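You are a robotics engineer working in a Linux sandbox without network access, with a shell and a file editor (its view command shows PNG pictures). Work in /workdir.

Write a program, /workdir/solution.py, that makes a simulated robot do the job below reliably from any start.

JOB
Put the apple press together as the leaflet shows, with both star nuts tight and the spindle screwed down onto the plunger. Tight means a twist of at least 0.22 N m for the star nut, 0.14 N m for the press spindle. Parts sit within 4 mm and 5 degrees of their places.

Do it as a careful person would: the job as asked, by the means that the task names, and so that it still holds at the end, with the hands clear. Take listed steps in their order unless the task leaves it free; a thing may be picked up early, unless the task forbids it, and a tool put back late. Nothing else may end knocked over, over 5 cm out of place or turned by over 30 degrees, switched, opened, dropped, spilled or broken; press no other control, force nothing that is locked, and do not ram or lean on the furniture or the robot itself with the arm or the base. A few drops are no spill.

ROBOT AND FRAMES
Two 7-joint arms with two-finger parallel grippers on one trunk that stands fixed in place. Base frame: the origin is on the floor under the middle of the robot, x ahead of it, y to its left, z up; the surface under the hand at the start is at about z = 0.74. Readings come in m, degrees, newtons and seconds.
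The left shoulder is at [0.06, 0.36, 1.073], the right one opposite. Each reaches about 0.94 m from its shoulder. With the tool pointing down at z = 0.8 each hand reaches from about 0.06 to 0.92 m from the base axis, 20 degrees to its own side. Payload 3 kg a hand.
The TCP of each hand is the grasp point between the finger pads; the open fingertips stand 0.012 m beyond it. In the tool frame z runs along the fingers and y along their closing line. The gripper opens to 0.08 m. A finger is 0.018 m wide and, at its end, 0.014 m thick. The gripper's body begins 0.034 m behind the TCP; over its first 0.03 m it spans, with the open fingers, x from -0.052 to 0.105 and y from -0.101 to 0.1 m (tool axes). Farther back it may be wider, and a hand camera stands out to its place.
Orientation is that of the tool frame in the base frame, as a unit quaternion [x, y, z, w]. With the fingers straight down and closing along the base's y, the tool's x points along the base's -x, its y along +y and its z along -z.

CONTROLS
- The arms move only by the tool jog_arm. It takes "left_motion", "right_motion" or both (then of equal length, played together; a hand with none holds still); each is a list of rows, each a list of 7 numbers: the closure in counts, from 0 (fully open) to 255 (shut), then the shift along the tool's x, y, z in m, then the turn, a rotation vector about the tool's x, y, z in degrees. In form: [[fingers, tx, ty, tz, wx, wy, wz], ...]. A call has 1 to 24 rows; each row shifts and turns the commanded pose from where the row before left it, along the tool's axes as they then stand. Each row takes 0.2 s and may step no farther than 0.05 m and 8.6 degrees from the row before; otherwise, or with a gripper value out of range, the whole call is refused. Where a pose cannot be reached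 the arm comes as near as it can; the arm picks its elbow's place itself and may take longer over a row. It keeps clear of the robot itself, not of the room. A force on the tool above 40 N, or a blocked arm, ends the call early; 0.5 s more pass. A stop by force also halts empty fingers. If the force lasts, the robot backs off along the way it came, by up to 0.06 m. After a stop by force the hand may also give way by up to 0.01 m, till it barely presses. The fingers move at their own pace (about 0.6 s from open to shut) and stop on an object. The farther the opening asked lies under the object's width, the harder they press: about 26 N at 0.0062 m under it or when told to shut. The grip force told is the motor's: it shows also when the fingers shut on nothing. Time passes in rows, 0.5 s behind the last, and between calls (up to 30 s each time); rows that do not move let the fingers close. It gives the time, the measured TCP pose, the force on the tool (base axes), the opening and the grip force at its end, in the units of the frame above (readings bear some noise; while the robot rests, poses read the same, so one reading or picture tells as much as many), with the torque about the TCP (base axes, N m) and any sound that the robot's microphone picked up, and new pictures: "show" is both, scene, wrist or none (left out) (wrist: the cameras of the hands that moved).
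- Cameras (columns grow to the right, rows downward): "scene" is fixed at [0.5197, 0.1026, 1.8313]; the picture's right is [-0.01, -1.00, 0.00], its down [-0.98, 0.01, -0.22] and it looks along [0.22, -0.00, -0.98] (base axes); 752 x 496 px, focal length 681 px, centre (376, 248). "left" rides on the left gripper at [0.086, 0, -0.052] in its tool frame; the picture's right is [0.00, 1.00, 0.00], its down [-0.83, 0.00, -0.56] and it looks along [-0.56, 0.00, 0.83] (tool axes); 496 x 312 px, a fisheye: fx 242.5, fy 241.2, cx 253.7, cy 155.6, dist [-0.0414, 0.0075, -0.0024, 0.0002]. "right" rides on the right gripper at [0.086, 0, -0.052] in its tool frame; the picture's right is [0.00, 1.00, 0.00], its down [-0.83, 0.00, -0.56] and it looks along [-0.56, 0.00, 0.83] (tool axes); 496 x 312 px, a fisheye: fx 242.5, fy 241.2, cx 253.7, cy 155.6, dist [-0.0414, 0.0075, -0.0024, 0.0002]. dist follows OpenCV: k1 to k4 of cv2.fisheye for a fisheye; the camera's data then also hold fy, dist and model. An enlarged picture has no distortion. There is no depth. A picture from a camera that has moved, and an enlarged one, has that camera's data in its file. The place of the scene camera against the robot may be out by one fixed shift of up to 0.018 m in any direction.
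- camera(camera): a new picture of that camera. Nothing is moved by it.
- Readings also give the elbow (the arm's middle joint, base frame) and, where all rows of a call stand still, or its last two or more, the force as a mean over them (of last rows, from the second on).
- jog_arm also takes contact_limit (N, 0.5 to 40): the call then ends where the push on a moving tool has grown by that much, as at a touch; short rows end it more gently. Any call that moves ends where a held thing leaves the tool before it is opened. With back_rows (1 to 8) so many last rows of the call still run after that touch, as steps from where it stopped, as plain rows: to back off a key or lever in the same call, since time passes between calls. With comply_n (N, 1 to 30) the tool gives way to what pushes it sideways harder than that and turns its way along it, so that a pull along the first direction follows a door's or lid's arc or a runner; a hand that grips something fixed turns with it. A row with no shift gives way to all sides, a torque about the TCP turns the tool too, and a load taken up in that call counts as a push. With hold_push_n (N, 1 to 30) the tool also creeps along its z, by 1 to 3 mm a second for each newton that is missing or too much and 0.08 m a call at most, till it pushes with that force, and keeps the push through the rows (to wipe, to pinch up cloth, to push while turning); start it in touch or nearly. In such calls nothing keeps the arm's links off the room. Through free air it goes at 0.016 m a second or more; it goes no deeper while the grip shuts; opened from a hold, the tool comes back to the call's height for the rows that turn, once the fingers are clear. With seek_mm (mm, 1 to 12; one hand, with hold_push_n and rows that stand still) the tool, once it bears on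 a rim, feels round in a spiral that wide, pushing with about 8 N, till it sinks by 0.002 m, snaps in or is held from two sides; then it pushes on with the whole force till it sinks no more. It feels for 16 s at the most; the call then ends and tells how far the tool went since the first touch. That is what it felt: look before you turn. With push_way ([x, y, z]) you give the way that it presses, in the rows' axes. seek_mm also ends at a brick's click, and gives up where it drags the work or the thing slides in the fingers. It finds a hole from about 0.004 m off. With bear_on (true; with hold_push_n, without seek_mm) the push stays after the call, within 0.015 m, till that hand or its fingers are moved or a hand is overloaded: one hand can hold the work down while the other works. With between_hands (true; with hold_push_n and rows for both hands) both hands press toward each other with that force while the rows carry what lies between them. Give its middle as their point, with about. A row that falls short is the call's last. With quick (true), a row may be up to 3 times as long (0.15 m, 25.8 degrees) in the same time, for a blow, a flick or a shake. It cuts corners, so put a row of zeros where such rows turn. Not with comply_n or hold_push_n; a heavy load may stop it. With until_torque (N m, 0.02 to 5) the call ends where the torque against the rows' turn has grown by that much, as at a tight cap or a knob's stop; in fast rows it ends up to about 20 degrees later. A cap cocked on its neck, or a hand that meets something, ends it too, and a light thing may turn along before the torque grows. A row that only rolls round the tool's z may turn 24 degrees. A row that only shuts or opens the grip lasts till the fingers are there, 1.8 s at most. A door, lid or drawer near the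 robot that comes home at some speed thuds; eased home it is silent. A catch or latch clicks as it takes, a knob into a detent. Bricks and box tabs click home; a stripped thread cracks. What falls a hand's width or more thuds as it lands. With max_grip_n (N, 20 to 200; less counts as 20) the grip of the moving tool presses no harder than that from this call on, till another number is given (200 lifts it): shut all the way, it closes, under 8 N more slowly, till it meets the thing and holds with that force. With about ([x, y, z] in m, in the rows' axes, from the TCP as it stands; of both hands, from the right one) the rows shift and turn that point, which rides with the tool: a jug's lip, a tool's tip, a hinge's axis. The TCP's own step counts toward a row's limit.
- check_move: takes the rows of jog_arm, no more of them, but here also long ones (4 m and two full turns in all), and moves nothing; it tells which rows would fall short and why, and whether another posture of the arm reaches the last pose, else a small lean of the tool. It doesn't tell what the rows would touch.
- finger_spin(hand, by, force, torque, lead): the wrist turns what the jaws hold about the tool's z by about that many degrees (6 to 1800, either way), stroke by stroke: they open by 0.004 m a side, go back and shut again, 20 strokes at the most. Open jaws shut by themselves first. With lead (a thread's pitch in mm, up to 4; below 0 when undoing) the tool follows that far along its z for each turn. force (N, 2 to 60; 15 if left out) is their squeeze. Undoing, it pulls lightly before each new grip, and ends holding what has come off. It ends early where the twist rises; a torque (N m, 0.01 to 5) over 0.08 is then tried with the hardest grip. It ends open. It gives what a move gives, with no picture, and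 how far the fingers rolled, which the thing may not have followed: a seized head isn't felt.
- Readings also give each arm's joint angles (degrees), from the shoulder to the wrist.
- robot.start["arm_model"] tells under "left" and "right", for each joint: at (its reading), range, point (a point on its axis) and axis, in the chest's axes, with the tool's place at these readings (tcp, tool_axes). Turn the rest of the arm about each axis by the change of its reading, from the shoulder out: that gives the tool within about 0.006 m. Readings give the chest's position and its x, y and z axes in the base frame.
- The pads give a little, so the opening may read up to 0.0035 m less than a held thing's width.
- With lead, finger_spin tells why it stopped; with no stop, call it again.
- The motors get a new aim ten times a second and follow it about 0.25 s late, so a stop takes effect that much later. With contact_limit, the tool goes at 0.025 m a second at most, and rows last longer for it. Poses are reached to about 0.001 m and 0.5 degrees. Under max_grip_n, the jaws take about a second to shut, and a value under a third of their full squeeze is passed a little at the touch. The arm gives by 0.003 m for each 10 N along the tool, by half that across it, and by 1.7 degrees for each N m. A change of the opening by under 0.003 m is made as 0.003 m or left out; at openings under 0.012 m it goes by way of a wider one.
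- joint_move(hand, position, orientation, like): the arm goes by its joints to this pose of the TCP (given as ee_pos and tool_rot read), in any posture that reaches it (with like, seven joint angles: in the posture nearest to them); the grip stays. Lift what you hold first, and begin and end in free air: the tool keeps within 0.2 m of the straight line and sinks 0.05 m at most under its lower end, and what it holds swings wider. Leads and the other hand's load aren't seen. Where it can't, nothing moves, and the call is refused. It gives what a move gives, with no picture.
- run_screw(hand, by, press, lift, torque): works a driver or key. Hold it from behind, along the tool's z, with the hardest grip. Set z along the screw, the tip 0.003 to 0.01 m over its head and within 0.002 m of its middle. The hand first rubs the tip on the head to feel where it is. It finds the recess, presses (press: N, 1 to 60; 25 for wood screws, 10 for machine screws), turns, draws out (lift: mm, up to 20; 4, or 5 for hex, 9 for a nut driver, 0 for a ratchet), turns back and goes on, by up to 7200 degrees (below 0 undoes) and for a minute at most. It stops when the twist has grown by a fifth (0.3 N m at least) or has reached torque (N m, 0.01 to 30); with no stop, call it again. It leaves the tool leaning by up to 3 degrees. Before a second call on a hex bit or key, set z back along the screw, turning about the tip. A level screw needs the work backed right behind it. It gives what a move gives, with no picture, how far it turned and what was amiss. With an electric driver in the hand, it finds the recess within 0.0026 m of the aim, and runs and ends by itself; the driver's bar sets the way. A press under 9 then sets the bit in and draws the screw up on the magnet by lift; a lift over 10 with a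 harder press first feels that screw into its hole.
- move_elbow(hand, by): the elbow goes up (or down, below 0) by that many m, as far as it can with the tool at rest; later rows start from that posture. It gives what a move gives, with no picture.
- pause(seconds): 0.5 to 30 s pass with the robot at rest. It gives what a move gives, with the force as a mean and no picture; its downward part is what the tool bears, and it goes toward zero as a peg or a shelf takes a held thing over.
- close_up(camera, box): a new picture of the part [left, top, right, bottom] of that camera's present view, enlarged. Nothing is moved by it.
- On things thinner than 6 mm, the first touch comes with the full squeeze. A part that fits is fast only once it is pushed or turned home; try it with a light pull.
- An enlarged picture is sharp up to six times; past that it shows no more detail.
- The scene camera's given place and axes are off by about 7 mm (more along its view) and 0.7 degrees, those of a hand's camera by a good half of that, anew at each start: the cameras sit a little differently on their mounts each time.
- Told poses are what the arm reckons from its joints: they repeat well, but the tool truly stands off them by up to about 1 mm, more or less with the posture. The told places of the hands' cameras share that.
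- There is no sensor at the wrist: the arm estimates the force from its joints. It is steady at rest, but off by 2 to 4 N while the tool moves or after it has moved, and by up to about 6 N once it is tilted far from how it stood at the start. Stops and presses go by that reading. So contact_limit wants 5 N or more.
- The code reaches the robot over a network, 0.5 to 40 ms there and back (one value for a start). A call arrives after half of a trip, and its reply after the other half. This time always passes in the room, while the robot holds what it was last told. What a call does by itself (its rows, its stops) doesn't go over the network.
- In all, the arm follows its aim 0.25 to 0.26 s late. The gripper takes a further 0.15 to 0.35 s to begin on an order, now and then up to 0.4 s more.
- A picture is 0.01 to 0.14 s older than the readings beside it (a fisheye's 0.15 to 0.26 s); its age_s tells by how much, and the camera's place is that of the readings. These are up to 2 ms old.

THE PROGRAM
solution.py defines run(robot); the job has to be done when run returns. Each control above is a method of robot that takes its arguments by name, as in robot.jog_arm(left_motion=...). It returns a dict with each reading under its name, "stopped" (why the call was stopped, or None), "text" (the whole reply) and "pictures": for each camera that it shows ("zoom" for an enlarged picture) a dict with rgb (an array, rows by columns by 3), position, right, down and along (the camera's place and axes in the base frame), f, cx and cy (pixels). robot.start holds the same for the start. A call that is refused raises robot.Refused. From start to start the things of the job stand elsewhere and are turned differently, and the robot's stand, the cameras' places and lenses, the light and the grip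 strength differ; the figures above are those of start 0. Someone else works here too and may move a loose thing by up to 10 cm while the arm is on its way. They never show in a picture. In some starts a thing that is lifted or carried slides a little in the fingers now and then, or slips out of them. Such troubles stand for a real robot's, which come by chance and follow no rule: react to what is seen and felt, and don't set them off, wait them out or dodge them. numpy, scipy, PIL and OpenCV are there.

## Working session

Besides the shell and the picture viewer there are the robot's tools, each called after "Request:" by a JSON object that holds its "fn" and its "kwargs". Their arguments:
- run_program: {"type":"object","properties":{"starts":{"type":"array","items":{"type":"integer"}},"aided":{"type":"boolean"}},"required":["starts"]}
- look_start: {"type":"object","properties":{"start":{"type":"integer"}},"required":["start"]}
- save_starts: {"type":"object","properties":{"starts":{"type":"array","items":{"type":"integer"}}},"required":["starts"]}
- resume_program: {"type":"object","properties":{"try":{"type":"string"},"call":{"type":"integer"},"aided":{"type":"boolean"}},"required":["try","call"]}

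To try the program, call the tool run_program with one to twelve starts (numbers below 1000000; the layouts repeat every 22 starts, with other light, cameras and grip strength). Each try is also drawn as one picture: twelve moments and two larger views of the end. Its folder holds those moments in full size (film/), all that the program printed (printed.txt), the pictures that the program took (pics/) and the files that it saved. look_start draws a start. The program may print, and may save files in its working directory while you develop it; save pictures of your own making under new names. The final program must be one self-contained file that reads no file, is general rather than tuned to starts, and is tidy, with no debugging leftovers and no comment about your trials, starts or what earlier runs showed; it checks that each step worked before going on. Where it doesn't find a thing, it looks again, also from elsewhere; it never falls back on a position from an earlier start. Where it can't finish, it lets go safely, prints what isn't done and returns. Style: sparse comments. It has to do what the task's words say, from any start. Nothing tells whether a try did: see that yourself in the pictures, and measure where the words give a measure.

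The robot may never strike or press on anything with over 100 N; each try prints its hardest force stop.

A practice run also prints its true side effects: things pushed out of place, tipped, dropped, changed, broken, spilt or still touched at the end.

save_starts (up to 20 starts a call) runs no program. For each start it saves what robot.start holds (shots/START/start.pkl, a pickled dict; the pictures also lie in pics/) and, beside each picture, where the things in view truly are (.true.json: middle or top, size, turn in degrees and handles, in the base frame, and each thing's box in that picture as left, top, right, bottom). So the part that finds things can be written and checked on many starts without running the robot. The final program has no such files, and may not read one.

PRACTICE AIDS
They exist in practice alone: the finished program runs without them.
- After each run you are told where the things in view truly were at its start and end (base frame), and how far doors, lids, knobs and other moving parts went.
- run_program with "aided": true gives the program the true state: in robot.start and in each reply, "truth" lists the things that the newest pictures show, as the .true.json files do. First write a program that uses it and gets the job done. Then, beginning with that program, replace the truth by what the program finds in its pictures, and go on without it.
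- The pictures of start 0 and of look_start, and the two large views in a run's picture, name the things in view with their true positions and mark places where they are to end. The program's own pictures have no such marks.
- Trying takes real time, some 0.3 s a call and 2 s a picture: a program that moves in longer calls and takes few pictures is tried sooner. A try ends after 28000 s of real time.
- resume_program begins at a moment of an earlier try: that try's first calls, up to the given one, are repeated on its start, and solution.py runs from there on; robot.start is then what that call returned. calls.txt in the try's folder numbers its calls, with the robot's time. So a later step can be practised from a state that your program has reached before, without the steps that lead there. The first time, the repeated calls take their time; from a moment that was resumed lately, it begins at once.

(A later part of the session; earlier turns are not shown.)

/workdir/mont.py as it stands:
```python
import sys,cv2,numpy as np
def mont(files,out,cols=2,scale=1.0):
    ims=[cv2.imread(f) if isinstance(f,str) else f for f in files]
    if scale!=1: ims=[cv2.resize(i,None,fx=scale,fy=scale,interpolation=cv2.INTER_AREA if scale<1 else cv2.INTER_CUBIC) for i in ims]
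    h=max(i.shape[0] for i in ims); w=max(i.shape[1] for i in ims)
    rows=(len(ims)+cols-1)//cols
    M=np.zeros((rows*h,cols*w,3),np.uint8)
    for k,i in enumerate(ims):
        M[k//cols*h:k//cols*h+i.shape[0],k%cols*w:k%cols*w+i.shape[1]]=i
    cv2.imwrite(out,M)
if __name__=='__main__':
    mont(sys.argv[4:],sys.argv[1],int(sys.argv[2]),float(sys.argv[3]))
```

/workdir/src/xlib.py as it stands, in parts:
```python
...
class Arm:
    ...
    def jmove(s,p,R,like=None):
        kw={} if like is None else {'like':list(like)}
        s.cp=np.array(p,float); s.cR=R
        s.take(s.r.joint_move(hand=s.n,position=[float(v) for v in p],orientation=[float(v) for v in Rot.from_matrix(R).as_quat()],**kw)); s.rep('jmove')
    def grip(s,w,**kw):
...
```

View /workdir/v/a.png

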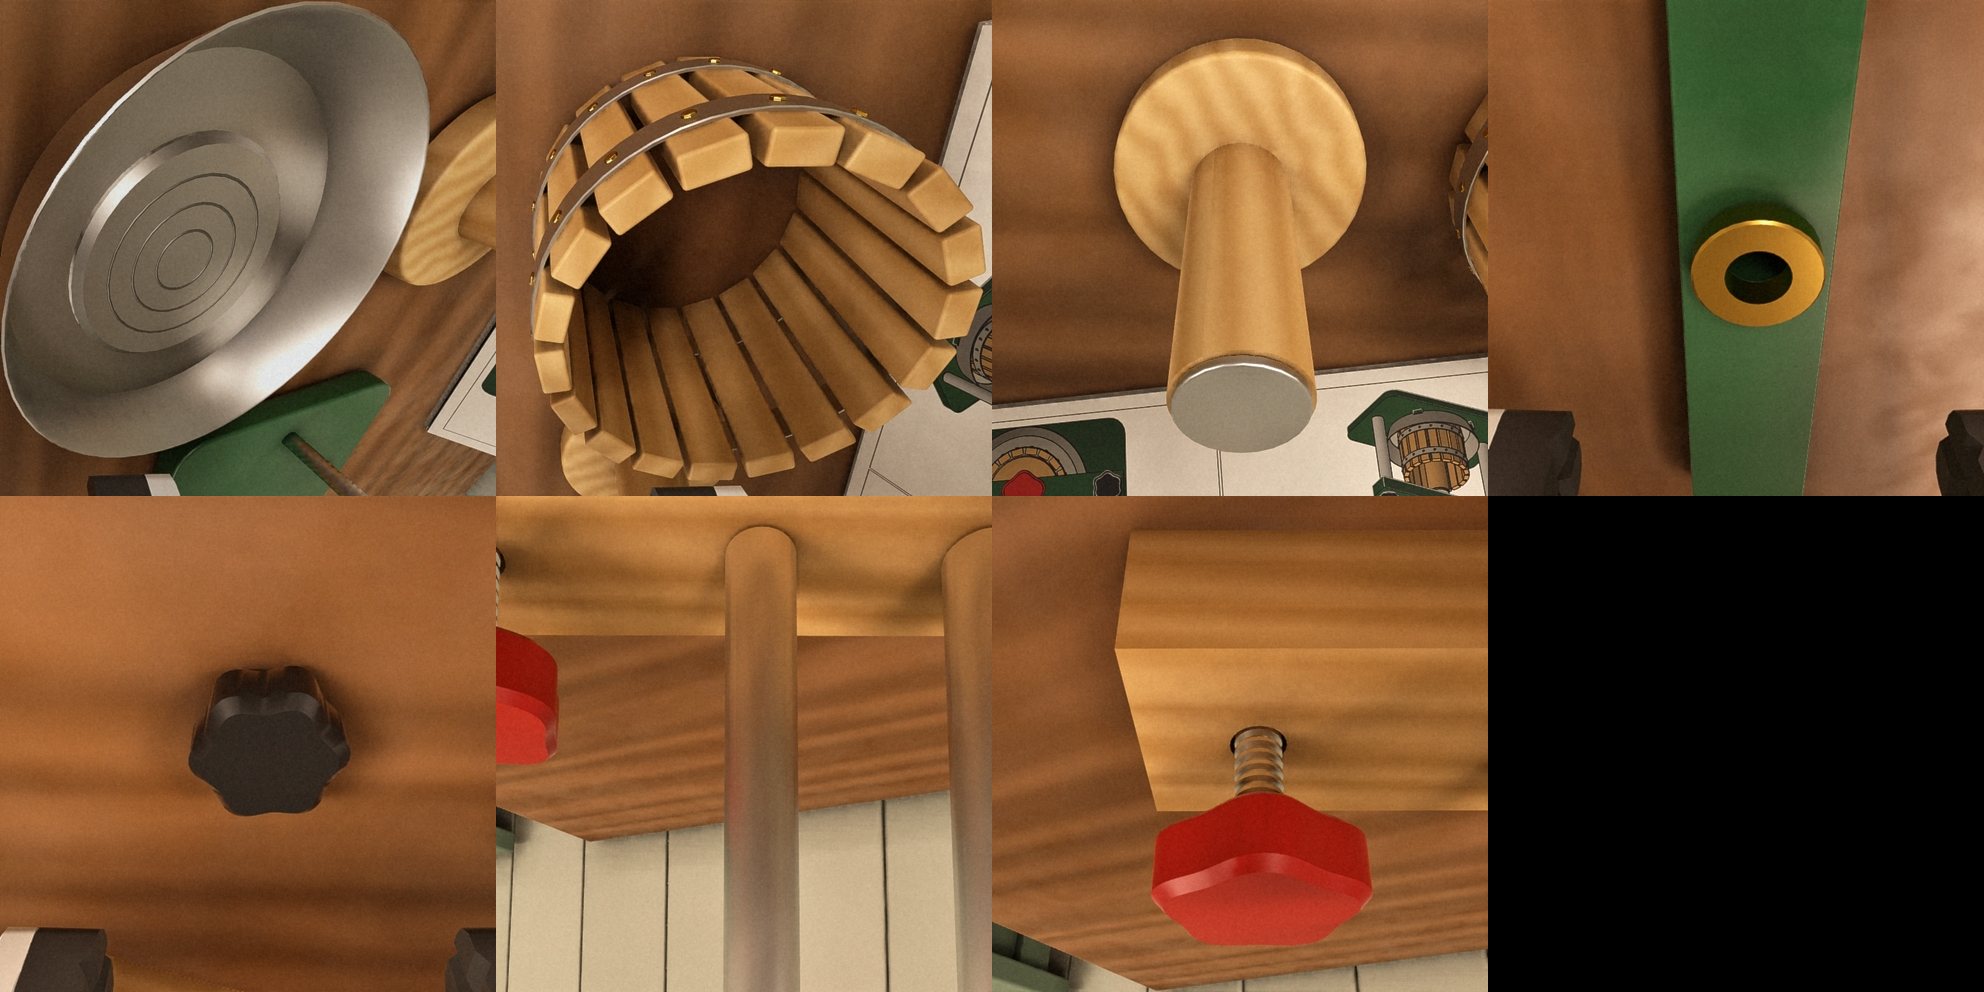

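View /workdir/v/b.png

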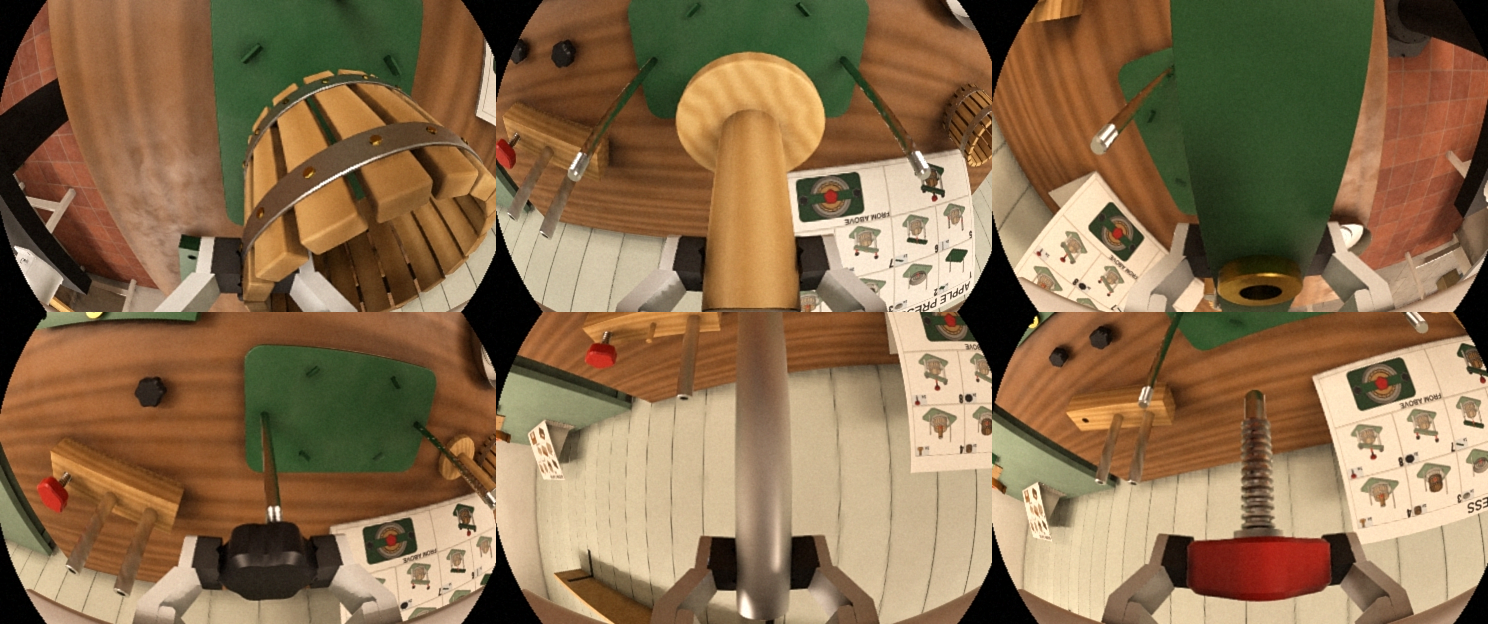

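```bash
cd /workdir; cat > src/a_head.py <<'E'
"""Assembles the apple press with two arms, guided by the wrist cameras."""
import itertools

import cv2
import numpy as np
from scipy.spatial.transform import Rotation

TABLE = 0.74
UP = np.array([0.0, 0.0, 1.0])
DOWN = np.diag([-1.0, 1.0, -1.0])


class Trouble(Exception):
    """A step did not work, but may be tried again."""


class GiveUp(Exception):
    """The job cannot be finished."""


# ---------------------------------------------------------------- geometry

def turn(vector):
    return Rotation.from_rotvec(vector).as_matrix()


def rotvec(R):
    return Rotation.from_matrix(R).as_rotvec()


def rx(deg):
    return turn([np.radians(deg), 0, 0])


def ry(deg):
    return turn([0, np.radians(deg), 0])


def rz(deg):
    return turn([0, 0, np.radians(deg)])


def norm(v):
    return np.linalg.norm(v, axis=-1)


def unit(v):
    return v / np.maximum(norm(v), 1e-12)[..., None]


def heading(v):
    return np.degrees(np.arctan2(v[1], v[0]))


def wrap(angle, period=360):
    return (angle + period / 2) % period - period / 2


def swing(a, b):
    """The smallest rotation that takes direction a to direction b."""
    axis = np.cross(a, b)
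    return turn(unit(axis) * np.arctan2(norm(axis), a @ b))


def orient(yaw=0, tilt=0, roll=0):
    """Fingers leaning by tilt toward heading yaw; at roll 0 the camera is on the near side."""
    return rz(yaw) @ ry(-tilt) @ DOWN @ rz(roll)


class Pose:
    def __init__(self, p=(0, 0, 0), R=np.eye(3)):
        self.p, self.R = np.array(p, float), R

    def __matmul__(self, other):
        return Pose(self.at(other.p), self.R @ other.R)

    def inverse(self):
        return Pose(-self.p @ self.R, self.R.T)

    def at(self, points):
        return np.asarray(points, float) @ self.R.T + self.p

    def local(self, points):
        return (points - self.p) @ self.R

    def moved(self, shift):
        return Pose(self.p + shift, self.R)

    def raised(self, height):
        return self.moved(UP * height)

    def turned(self, R, about):
        return Pose(about + R @ (self.p - about), R @ self.R)

    @property
    def axis(self):
        return self.R[:, 2]

    @property
    def yaw(self):
        return heading(self.R[:, 0])

    @property
    def lean(self):
        return np.degrees(np.arccos(np.clip(self.R[2, 2], -1, 1)))

E
cat > src/b_shapes.py <<'E'

# ---------------------------------------------------------------- shapes

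def loop(points):
    """A closed outline as rows of point and tangent."""
    return np.hstack([points, unit(np.roll(points, -1, 0) - np.roll(points, 1, 0))])


def line(a, b, n):
    a, b = np.asarray(a, float), np.asarray(b, float)
    return np.hstack([a + np.outer((np.arange(n) + 0.5) / n, b - a), np.tile(unit(b - a), (n, 1))])


def circle(r, z, x=0.0, lobes=0, depth=0.0):
    a = np.linspace(0, 2 * np.pi, 48 if lobes else int(np.clip(r * 1500, 16, 64)), endpoint=False)
    r = r - depth * (1 - np.cos(lobes * a)) / 2
    return loop(np.stack([x + r * np.cos(a), r * np.sin(a), np.full(len(a), z)], 1))


def rectangle(length, width, z, corner=0.0):
    sides = []
    for k, (a, b) in enumerate([(length / 2, width / 2), (width / 2, length / 2)] * 2):
        side = line([corner - a, b, z], [a - corner, b, z], int(np.clip(a * 240, 6, 30)))
        sides.append(np.hstack([side[:, :3] @ rz(90 * k).T, side[:, 3:] @ rz(90 * k).T]))
    return np.vstack(sides)


def outside(*gaps):
    gaps = np.stack(gaps)
    return np.sqrt((np.maximum(gaps, 0) ** 2).sum(0)) + np.minimum(gaps.max(0), 0)


class Drum:
    """An upright cylinder or cone, hollow if it has a wall."""

    def __init__(self, r, z0, z1, x=0.0, top=None, wall=None, outlined=True):
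        self.r, self.z0, self.z1, self.x = r, z0, z1, x
        self.top, self.wall, self.outlined = top or r, wall, outlined

    def distance(self, P):
        z = P[..., 2]
        out = np.hypot(P[..., 0] - self.x, P[..., 1]) - np.interp(z, [self.z0, self.z1], [self.r, self.top])
        if self.wall:
            out = np.maximum(out, -out - self.wall)
        return outside(out, np.maximum(self.z0 - z, z - self.z1))

    def outline(self, eye):
        reach = np.hypot(eye[0] - self.x, eye[1])
        if not self.outlined or reach < 1.5 * self.r:
            return []
        half = np.arccos(self.r / reach) * np.array([-1, 1])
        n = int(np.clip((self.z1 - self.z0) * 400, 3, 30))
        return [line([self.x + self.r * np.cos(a), self.r * np.sin(a), self.z0],
                     [self.x + self.top * np.cos(a), self.top * np.sin(a), self.z1], n)
                for a in np.arctan2(eye[1], eye[0] - self.x) + half]


class Box:
    def __init__(self, x, y, z):
        self.low, self.high = np.array([x, y, z]).T

    def distance(self, P):
        return outside(*np.moveaxis(np.maximum(self.low - P, P - self.high), -1, 0))

    def outline(self, eye):
        return []


def slab(length, width, z0, z1):
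    return Box((-length / 2, length / 2), (-width / 2, width / 2), (z0, z1))


class Shape:
    """Solids to keep clear of, edges to look for, and spots of known colour."""

    def __init__(self, solids, edges=(), colour=None, spots=None):
        self.solids, self.edges, self.colour = solids, list(edges), colour
        self.spots = None if spots is None else spots[:, :3]

    def distance(self, P):
        return np.min([s.distance(P) for s in self.solids], 0)

    def contours(self, eye):
        return np.vstack(self.edges + [edge for s in self.solids for edge in s.outline(eye)])


class Thing:
    def __init__(self, shape, pose=None, name=''):
        self.shape, self.pose, self.name = shape, pose, name

    def distance(self, P):
        return self.shape.distance(self.pose.local(P))

E
cat > src/d_vision.py <<'E'

# ---------------------------------------------------------------- vision

class View:
    """An enlarged wrist picture. mount is the correction of that hand's camera, in tool axes."""

    def __init__(self, picture, tool, mount):
        self.tool, self.mount = tool, mount
        self.told = tool.inverse() @ Pose(picture['position'], np.array(
            [picture['right'], picture['down'], picture['along']]).T)
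        self.shift = np.zeros(3)
        self.f, self.centre = picture['f'], np.array([picture['cx'], picture['cy']])
        self.rgb = cv2.GaussianBlur(picture['rgb'].astype(np.float32), (0, 0), 0.9)
        self.image = np.log(self.rgb + 25)
        self.size = np.array(self.image.shape[1::-1])
        self.grain = np.median(norm(np.diff(self.image, axis=0))) + 0.004

    @property
    def camera(self):
        return (self.tool @ Pose(self.told.p + self.mount[:3], turn(self.mount[3:]) @ self.told.R)).moved(self.shift)

    def project(self, P):
        Q = self.camera.local(P)
        return self.centre + self.f * Q[..., :2] / np.maximum(Q[..., 2:], 1e-3)

    def inside(self, uv, margin=3):
        return ((uv > margin) & (uv < self.size - 1 - margin)).all(-1)

    def unhidden(self, P, things):
        ray = self.camera.p - P
        steps = np.r_[0.0015, 0.003, np.arange(0.005, 0.3, 0.004)]
        path = P[:, None] + unit(ray)[:, None] * np.minimum(steps, norm(ray)[:, None] - 0.02)[..., None]
        free = np.ones(len(P), bool)
        for thing in things:
            free[free] = thing.distance(path[free]).min(1, initial=1) > -0.0004
        return free

    def contours(self, thing, others=()):
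        """The points of a thing's edges that this picture can show, in the thing's frame."""
        E = thing.shape.contours(thing.pose.local(self.camera.p))
        E = E[self.inside(self.project(thing.pose.at(E[:, :3])))]
        return E[self.unhidden(thing.pose.at(E[:, :3]), [thing, *others])]

    def normals(self, P, tangents):
        uv = self.project(P)
        return uv, unit(self.project(P + 1e-4 * tangents) - uv)[:, ::-1] * [-1, 1]

    def contrast(self, uv, normal, reach):
        """Edge strength along each normal, from -reach to reach pixels, between 0 and 1."""
        across = np.arange(-reach - 1, reach + 2)[None, :, None] * normal[:, None]
        profile = 0
        for along in (-2, 0, 2):
            at = (uv[:, None] + across + along * normal[:, None, ::-1] * [-1, 1]).astype(np.float32)
            profile = profile + cv2.remap(self.image, at, None, cv2.INTER_LINEAR, borderMode=cv2.BORDER_REPLICATE) / 3
        slope = norm(profile[:, 2:] - profile[:, :-2]) / 2
        return slope ** 2 / (slope ** 2 + (2 * self.grain) ** 2), slope

    def match(self, P, tangents, reach):
        """For each point: pixels to the likeliest edge, its strength, and pixels per metre of shift."""
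        uv, normal = self.normals(P, tangents)
        strength, slope = self.contrast(uv, normal, reach + 1)
        before, here, after = slope[:, :-2], slope[:, 1:-1], slope[:, 2:]
        offsets = np.arange(-reach, reach + 1)
        peaks = strength[:, 1:-1] * ((here >= before) & (here > after))
        best = np.arange(len(P)), (peaks * here ** 0.3 * np.exp(-(offsets / reach) ** 2)).argmax(1)
        fine = (after - before)[best] / np.maximum(2 * (2 * here - before - after)[best], 1e-9)
        gain = np.stack([((self.project(P + 1e-5 * e) - uv) * normal).sum(1) for e in np.eye(3)], 1) / 1e-5
        return offsets[best[1]] + np.clip(fine, -0.5, 0.5), peaks[best], gain


def fit(views, thing, slack, marks=(), screens=(), reaches=(10, 6, 4, 3, 2), drift=0.0, mounts=False):
    """Move a thing till its edges lie on those in the views; returns how well they do (0 to 1).

    slack holds the expected errors of its pose (three shifts, three turns). Each view may drift against the
    marks, which are things of known pose; with mounts the cameras' corrections are adjusted too.
    """
    groups = list({id(v.mount): v.mount for v in views}.values()) if mounts else []
    spread = np.r_[slack, [drift] * 3 * len(views), [0.004, 0.004, 0.004, 0.007, 0.007, 0.007] * len(groups)]
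    total = np.r_[np.zeros(6 + 3 * len(views)), np.ravel(groups)]
    everything = [thing, *marks, *screens]
    seen, quality = {}, 0.0
    for reach in np.repeat(reaches, 2):
        rows, errors, weights, own = [], [], [], []
        for (i, view), body in itertools.product(enumerate(views), [thing, *marks]):
            if (i, body, reach > 3) not in seen:
                seen[i, body, reach > 3] = view.contours(body, [t for t in everything if t is not body])
            E = seen[i, body, reach > 3]
            if not len(E):
                continue
            P = body.pose.at(E[:, :3])
            error, weight, gain = view.match(P, E[:, 3:] @ body.pose.R.T, reach)
            J = np.zeros((len(P), len(spread)))
            if body is thing:
                J[:, :6] = np.hstack([gain, np.cross(P - body.pose.p, gain)])
                own.append(weight * (abs(error) < 1.8))
            J[:, 6 + 3 * i:9 + 3 * i] = -gain
            for k, mount in enumerate(groups):
                if mount is view.mount:
                    k = 6 + 3 * len(views) + 6 * k
                    J[:, k:k + 6] = -np.hstack([gain @ view.tool.R, np.cross(P - view.camera.p, gain) @ view.tool.R])
            rows.append(J * spread), errors.append(error), weights.append(weight)
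        if sum(map(len, own)) < 8:
            return 0.0
        quality = np.concatenate(own).mean()
        J, error, weight = np.vstack(rows), np.concatenate(errors), np.concatenate(weights)
        step = np.zeros(len(spread))
        for _ in range(5):
            w = 0.3 * weight / (1 + ((error - J @ step) / (0.5 * reach)) ** 2) ** 2
            step = np.linalg.solve(J.T * w @ J + np.eye(len(step)), J.T @ (w * error) - total / np.maximum(spread, 1e-9))
        step *= spread
        total += step
        thing.pose = Pose(thing.pose.p + step[:3], turn(step[3:6]) @ thing.pose.R)
        for view, shift in zip(views, step[6:].reshape(-1, 3)):
            view.shift = view.shift + shift
        for mount, change in zip(groups, step[6 + 3 * len(views):].reshape(-1, 6)):
            mount += change
    return quality

E
cat > src/c_parts.py <<'E'
ROD_X, ROD_TOP, PLATE = 0.1025, 0.184, 0.017
RODS = [Drum(0.005, PLATE, ROD_TOP, x) for x in (-ROD_X, ROD_X)]
BASE = Shape([slab(0.25, 0.16, 0, PLATE), *RODS],
             [rectangle(0.25, 0.16, PLATE, 0.02), circle(0.005, ROD_TOP, -ROD_X), circle(0.005, ROD_TOP, ROD_X)])
E
cat > dev.py <<'E'
import glob,pickle,numpy as np,cv2,time
for f in sorted(glob.glob('/workdir/src/[a-d]_*.py')): exec(compile(open(f).read(),f,'exec'))
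from mont import mont
np.set_printoptions(precision=4,suppress=True,linewidth=200)
def load(run): return pickle.load(open(f'/workdir/runs/{run}/log.pkl','rb'))
RUNS=['020_start1']+[f'021_start{i}' for i in (0,3,4,5,6,7,8,9,10,11,12,13)]
def mkview(l,mounts): return View(l['pic'],Pose(l['p'],l['R']),mounts[l['hand']])
def draw(view,things,screens=(),scale=1,crop=None,rgb=None):
    im=np.clip(view.rgb[...,::-1] if rgb is None else rgb[...,::-1],0,255).astype(np.uint8).copy()
    if scale!=1: im=cv2.resize(im,None,fx=scale,fy=scale,interpolation=cv2.INTER_CUBIC)
    for t in things:
        E=view.contours(t,[o for o in list(things)+list(screens) if o is not t])
        for u in (view.project(t.pose.at(E[:,:3]))+0.5)*scale-0.5:
            cv2.circle(im,(int(round(u[0]*16)),int(round(u[1]*16))),16 if scale==1 else 20,(255,255,0),-1,cv2.LINE_AA,4)
    if crop is not None:
        u=((view.project(np.array(crop[0]))+.5)*scale).astype(int); h=crop[1]
        im=cv2.copyMakeBorder(im,2000,2000,2000,2000,cv2.BORDER_CONSTANT)[u[1]+2000-h:u[1]+2000+h,u[0]+2000-h:u[0]+2000+h].copy()
    return im
E
cat > t1.py <<'E'
from dev import *
for run in RUNS:
    L=load(run); M={'left':np.zeros(6),'right':np.zeros(6)}
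    V=[mkview(l,M) for l in L if l['tag']=='calz']
    b=Thing(BASE,Pose([0.77,0.11,0.74],rz(-90)))
    t=time.time()
    q=fit(V,b,[0.01,0.01,0.002,0.002,0.002,0.05],mounts=True,reaches=(14,10,6,4,3,2),drift=0.0003)
    print(run,round(q,2),(b.pose.p-[.77,.11,.74])*1000,round(b.pose.yaw+90,2),(M['left']*1000).round(1),(M['right']*1000).round(1),'%.1fs'%(time.time()-t), np.array([v.shift for v in V]).std(0)*1000)
    if run=='021_start0':
        mont([draw(v,[b],scale=2) for v in V[:4]],'v/a.png',2,1)
        mont([draw(v,[b],scale=5,crop=(b.pose.at([x,0,ROD_TOP-0.008]),120)) for v in V for x in (-ROD_X,ROD_X)],'v/b.png',7,1)
E
python3 t1.py
```

```text
020_start1 0.81 [ 0.3905 -0.3455 -3.449 ] -0.11 [ 0.2 -1.6 -0.9 -4.8 -3.6 -2. ] [-1.4  4.7  2.7 -7.1 -2.6  1. ] 0.2s [0.1106 0.1295 0.1089]
021_start0 0.85 [ 0.1515 -0.7123 -1.5885] -0.22 [-6.5  1.2  9.8 -1.5 -3.   7. ] [-4.3 -3.8  2.3  2.8 -4.5  2.6] 0.2s [0.1238 0.1818 0.0916]
021_start3 0.82 [ 0.0351 -0.4761 -2.1717] 0.24 [ 3.1 -3.8 -4.2  0.9 -0.4 -0.2] [-0.9  3.5  0.5 -4.1  1.8  5.2] 1.7s [0.1192 0.0754 0.0895]
021_start4 0.87 [ 1.275  -0.3126 -2.1241] -0.19 [ 1.2  3.4  1.5 -3.1 -0.7 -5.8] [-0.4  3.9  0.2 -5.3 -0.1  2.8] 0.2s [0.226  0.1355 0.1255]
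021_start5 0.83 [ 1.3402  0.4443 -1.8842] -0.08 [ 6.4  0.9 -3.7 -2.5 -2.5  2.6] [ 1.7 -0.5  2.4  4.6 -4.6 -0.7] 0.1s [0.1992 0.1893 0.0748]
021_start6 0.84 [ 0.2772  0.6284 -3.67  ] -0.05 [ 1.1  2.  -0.9 -0.5 -3.9  5.7] [-0.  -0.5  1.7  0.1  8.3 -1.9] 0.1s [0.1475 0.2344 0.1342]
021_start7 0.79 [-0.0484 -0.0497 -1.4312] 0.02 [-0.5 -1.8 -3.2 -3.7 -0.4 -0.9] [-2.3 -2.5  4.7  1.2 -9.3  4.5] 0.1s [0.2918 0.2046 0.0995]
021_start8 0.83 [ 1.1889  1.141  -2.7464] -0.29 [-1.1 -0.7  4.8 -0.1 -7.2  7.3] [ 1.7  3.   1.3 -0.8  0.9 -1.2] 0.2s [0.1693 0.1378 0.1419]
021_start9 0.83 [ 0.0721 -1.3938 -2.7019] -0.08 [-4.   0.4  2.3 -0.4 -0.2  2.8] [-3.3 -0.7  4.4  0.6  4.5  3.8] 0.1s [0.2073 0.178  0.1009]
021_start10 0.82 [-0.6212 -0.2295 -1.6408] -0.1 [-2.2 -2.  -6.3  1.6 -2.9  3.4] [ 7.1  2.9 -1.5  4.1  1.2 -1.9] 0.1s [0.0672 0.1942 0.0782]
021_start11 0.86 [ 0.6143  0.0922 -2.7612] 0.05 [-1.3  1.3  0.6 -2.7 -1.1 -1.9] [ 6.   1.4 -2.6  0.2  6.6  0.9] 0.1s [0.0948 0.1429 0.114 ]
021_start12 0.85 [ 0.9731  0.0972 -2.1814] -0.15 [-3.  -1.2  2.5  8.5  2.5  1.4] [ 3.4  5.  -2.8  0.4 -5.6 -3.1] 0.2s [0.2398 0.1494 0.0905]
021_start13 0.88 [-0.1724  0.3007 -1.8181] -0.19 [-2.  -4.3  5.1  0.2 -3.9  0.7] [ 0.2  0.5  2.8  5.3 -0.5  3.1] 0.1s [0.1772 0.2328 0.0791]
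```

View /workdir/v/a.png

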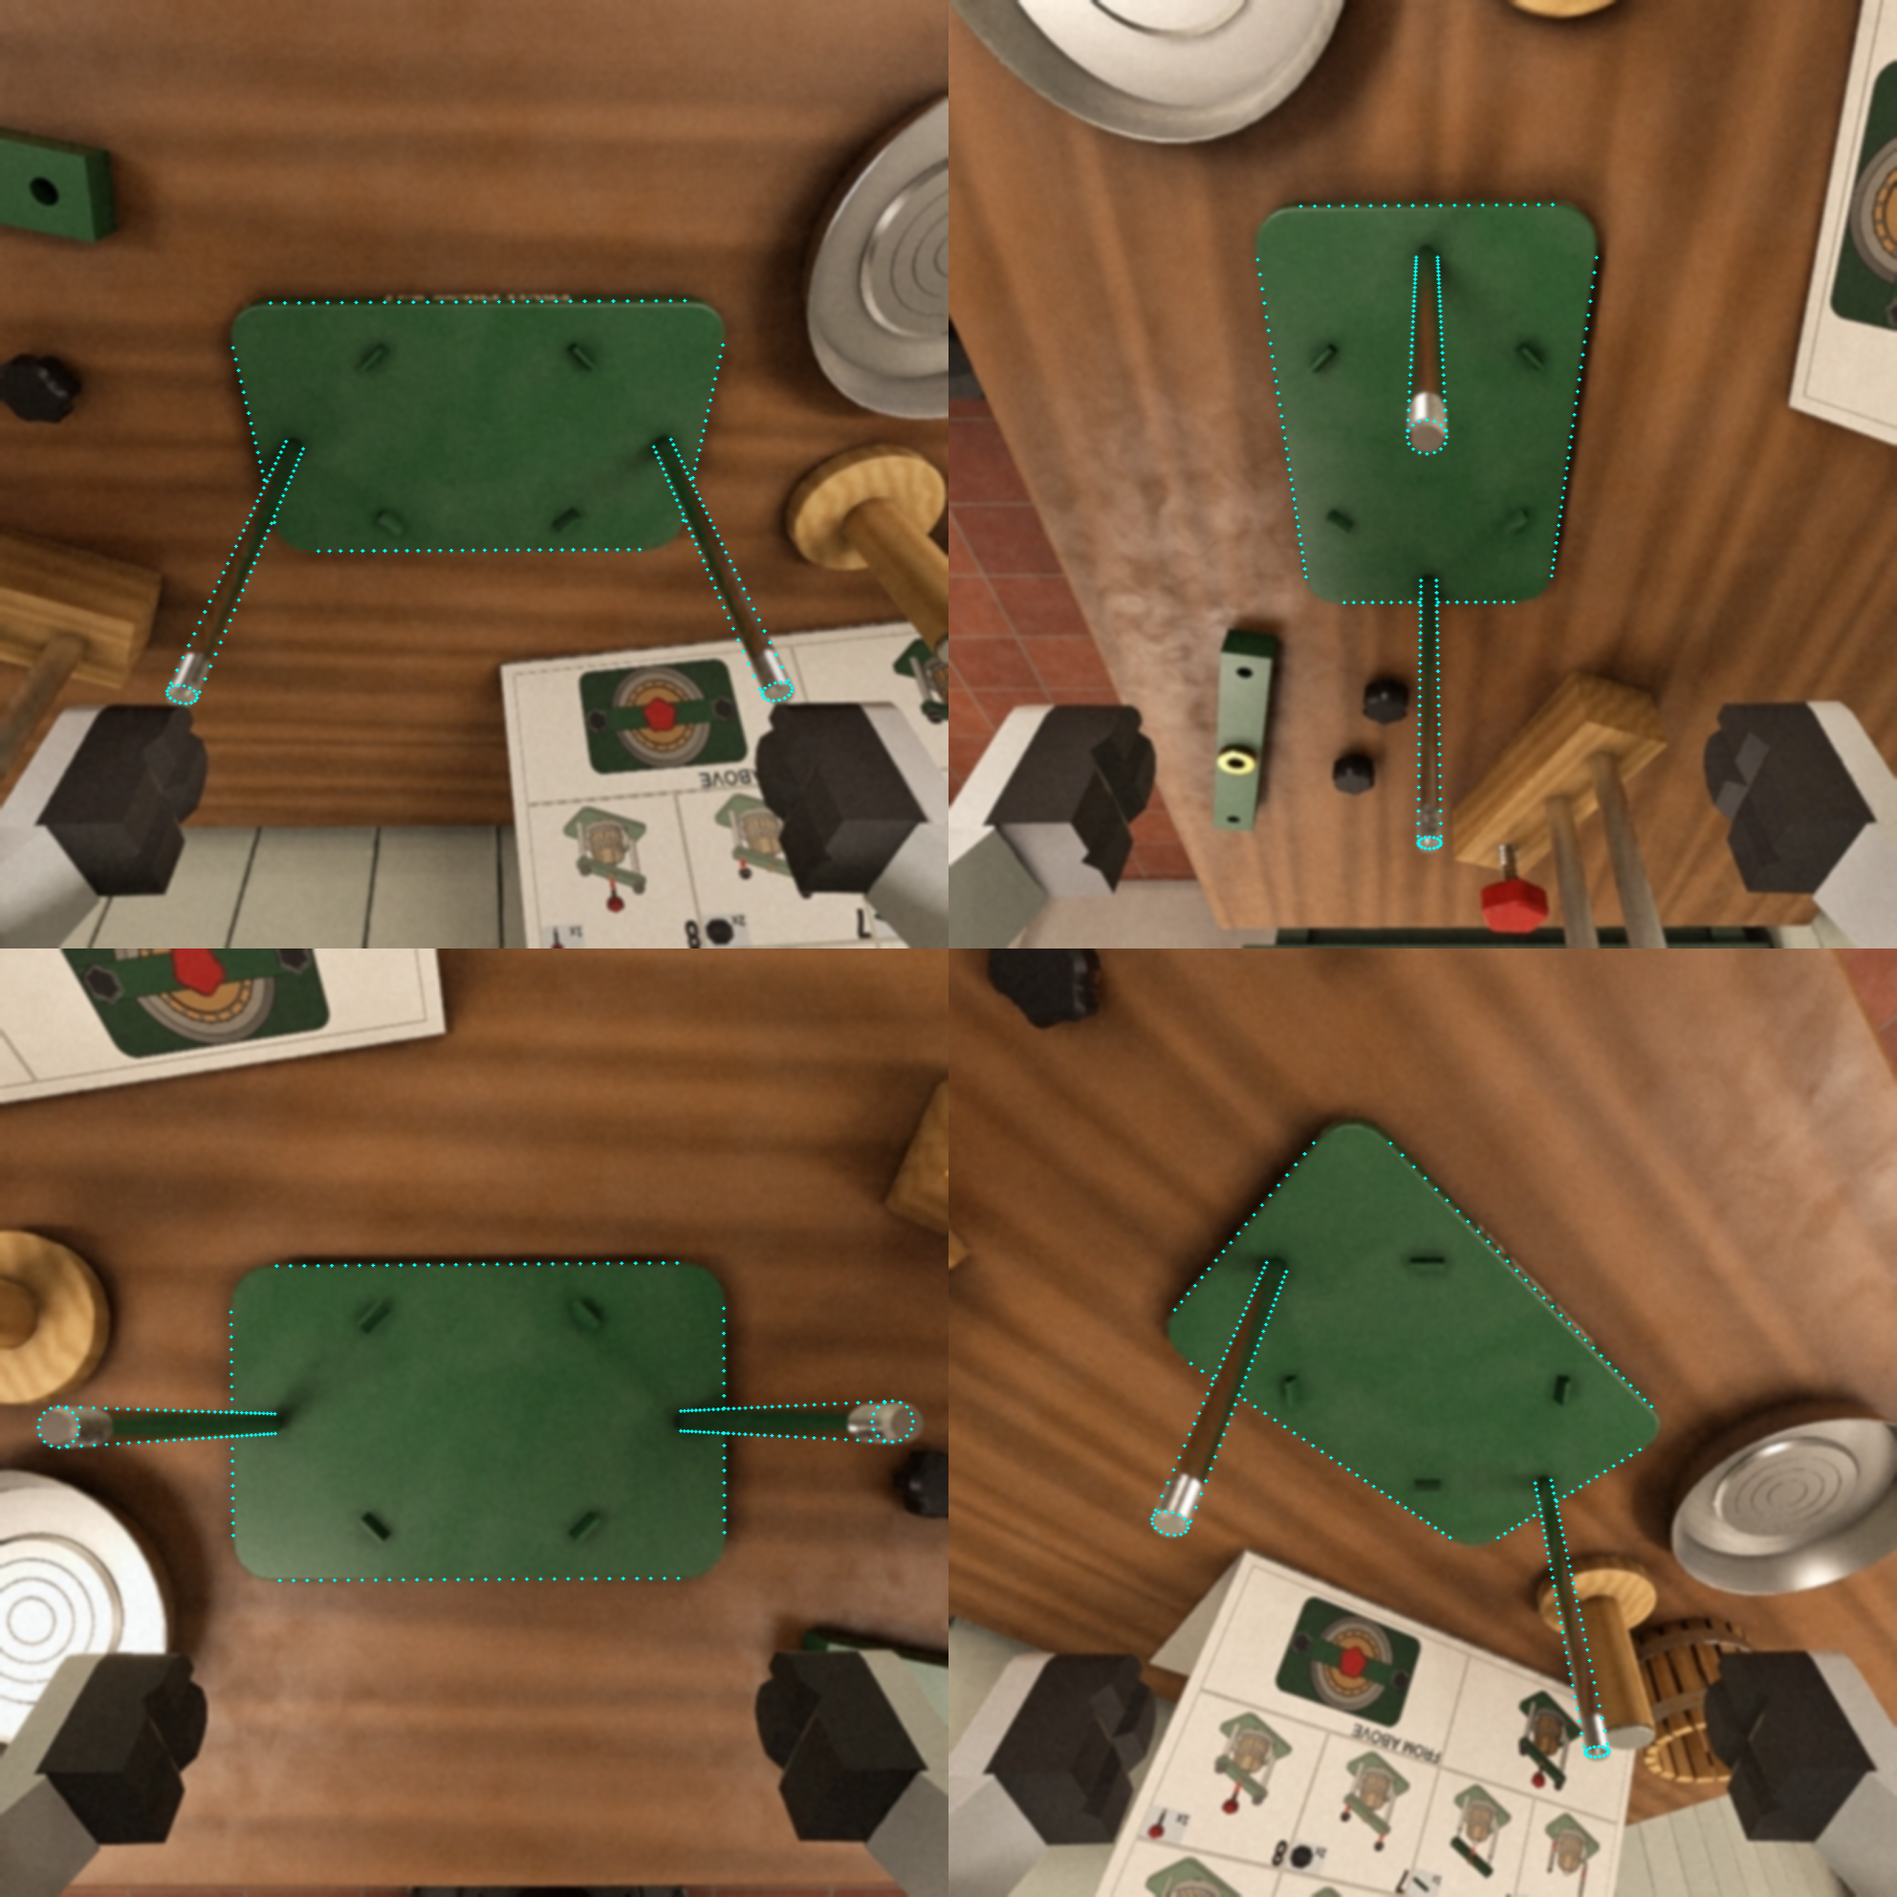

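View /workdir/v/b.png

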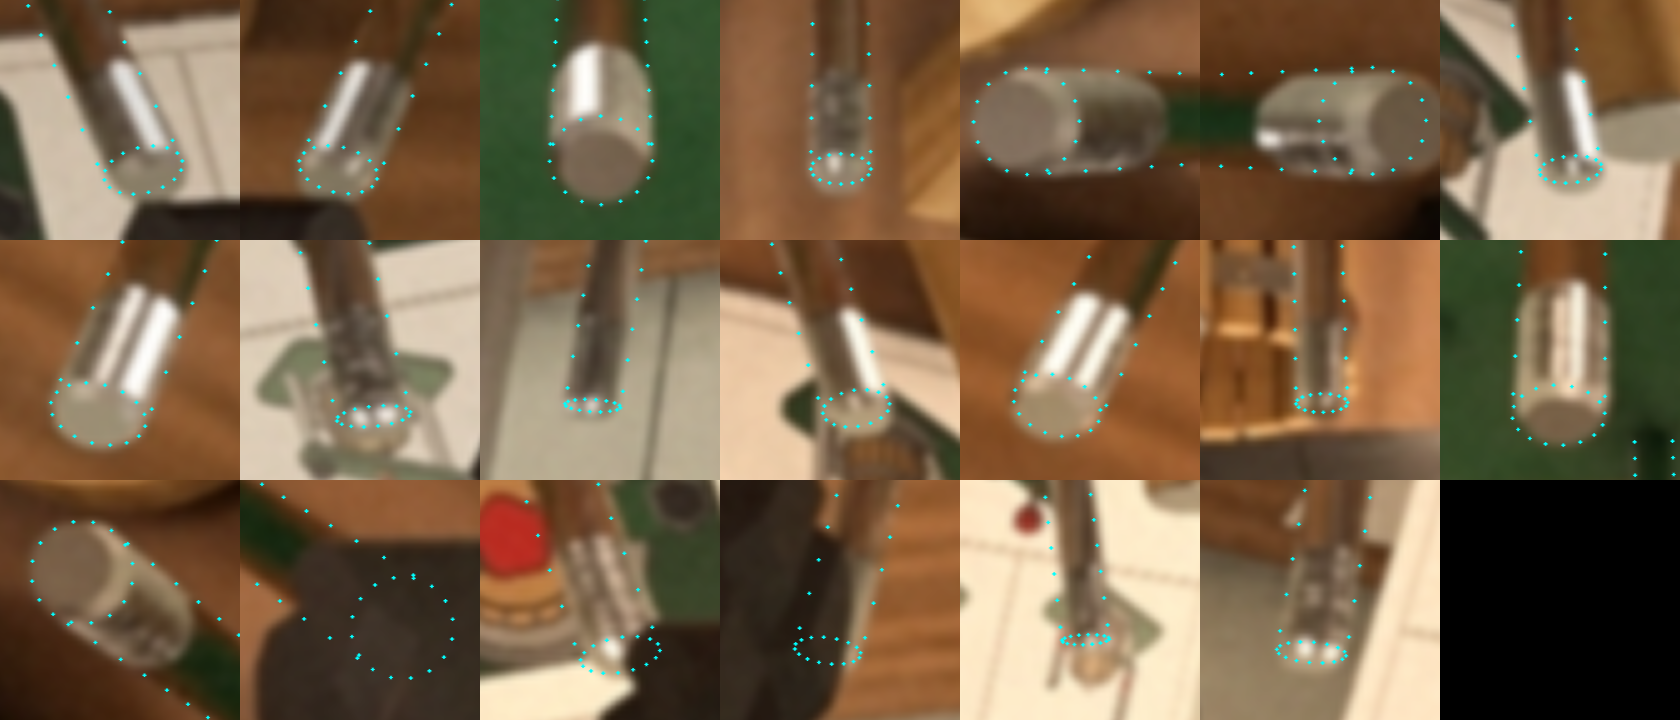

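```bash
cd /workdir; python3 - <<'E'
from dev import *
ims=[]
for r in ['006_start2','012_start2','014_start2','015_start2','016_start2','017_start2','018_start2','019_start2']:
    try: L=load(r)
    except Exception as e: print(r,e); continue
    print(r,[(i,l['tag'],l['hand'][0],int(l['pic']['f'])) for i,l in enumerate(L)])
    ims+=[l['pic']['rgb'][...,::-1].copy() for l in L if l['pic']['f']>700]
print(len(ims))
mont(ims[:20],'v/a.png',5,0.8)
E
```

```text
006_start2 [(0, 'dish_hover', 'l', 242), (1, 'dish_pre', 'l', 242), (2, 'dish_grip', 'l', 242), (3, 'dish_up', 'l', 242), (4, 'dish_over', 'l', 242), (5, 'dish_done', 'l', 242), (6, 'cage_hover', 'l', 242), (7, 'cage_pre', 'l', 242), (8, 'cage_grip', 'l', 242), (9, 'cage_up', 'l', 242), (10, 'cage_over', 'l', 242), (11, 'cage_done', 'l', 242), (12, 'pl_pre', 'l', 242), (13, 'pl_grip', 'l', 242), (14, 'pl_up', 'l', 242), (15, 'pl_over', 'l', 242), (16, 'pl_done', 'l', 242)]
012_start2 [(0, 'obs', 'l', 1850), (1, 'obs', 'l', 1850), (2, 'obs', 'l', 1850), (3, 'obs', 'l', 1850), (4, 'obs', 'l', 1850), (5, 'obs', 'l', 1850), (6, 'obs', 'l', 1850), (7, 'obs', 'l', 1850), (8, 'obs', 'l', 1850), (9, 'obs', 'l', 1850), (10, 'obs', 'l', 1850), (11, 'obs', 'l', 1850), (12, 'obs', 'l', 1850)]
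014_start2 [(0, 'b_pre', 'l', 242), (1, 'b_grip', 'l', 242), (2, 'b_over', 'l', 242), (3, 'obs', 'r', 242), (4, 'obs', 'r', 1456), (5, 'b_done', 'l', 242), (6, 'obs', 'r', 1456)]
015_start2 [(0, 'n_pre', 'r', 242), (1, 'n_pre', 'r', 1460), (2, 'n_grip', 'r', 242), (3, 'n_grip', 'r', 932), (4, 'n_pre', 'r', 242), (5, 'n_pre', 'r', 1458), (6, 'n_grip', 'r', 242), (7, 'n_grip', 'r', 813), (8, 'n_over', 'l', 242), (9, 'n_over', 'l', 826), (10, 'obs', 'r', 1453)]
016_start2 [(0, 'obs', 'r', 1453), (1, 'obs', 'r', 1453), (2, 'obs', 'r', 1453), (3, 'obs', 'r', 1453), (4, 'obs', 'r', 1453)]
017_start2 [(0, 's_pre', 'r', 242), (1, 's_pre', 'r', 949), (2, 's_grip', 'r', 242), (3, 's_over', 'r', 242), (4, 's_over', 'r', 1362), (5, 'obs', 'l', 773)]
018_start2 [(0, 'obs', 'l', 773), (1, 'obs', 'l', 773), (2, 'obs', 'r', 1121), (3, 'obs', 'r', 1121), (4, 'obs', 'r', 1412)]
019_start2 [(0, 'obs', 'l', 773), (1, 'obs', 'l', 773), (2, 'obs', 'r', 1120), (3, 'obs', 'r', 1120), (4, 'obs', 'r', 1120), (5, 'obs', 'r', 1120), (6, 'obs', 'r', 1407)]
41
```

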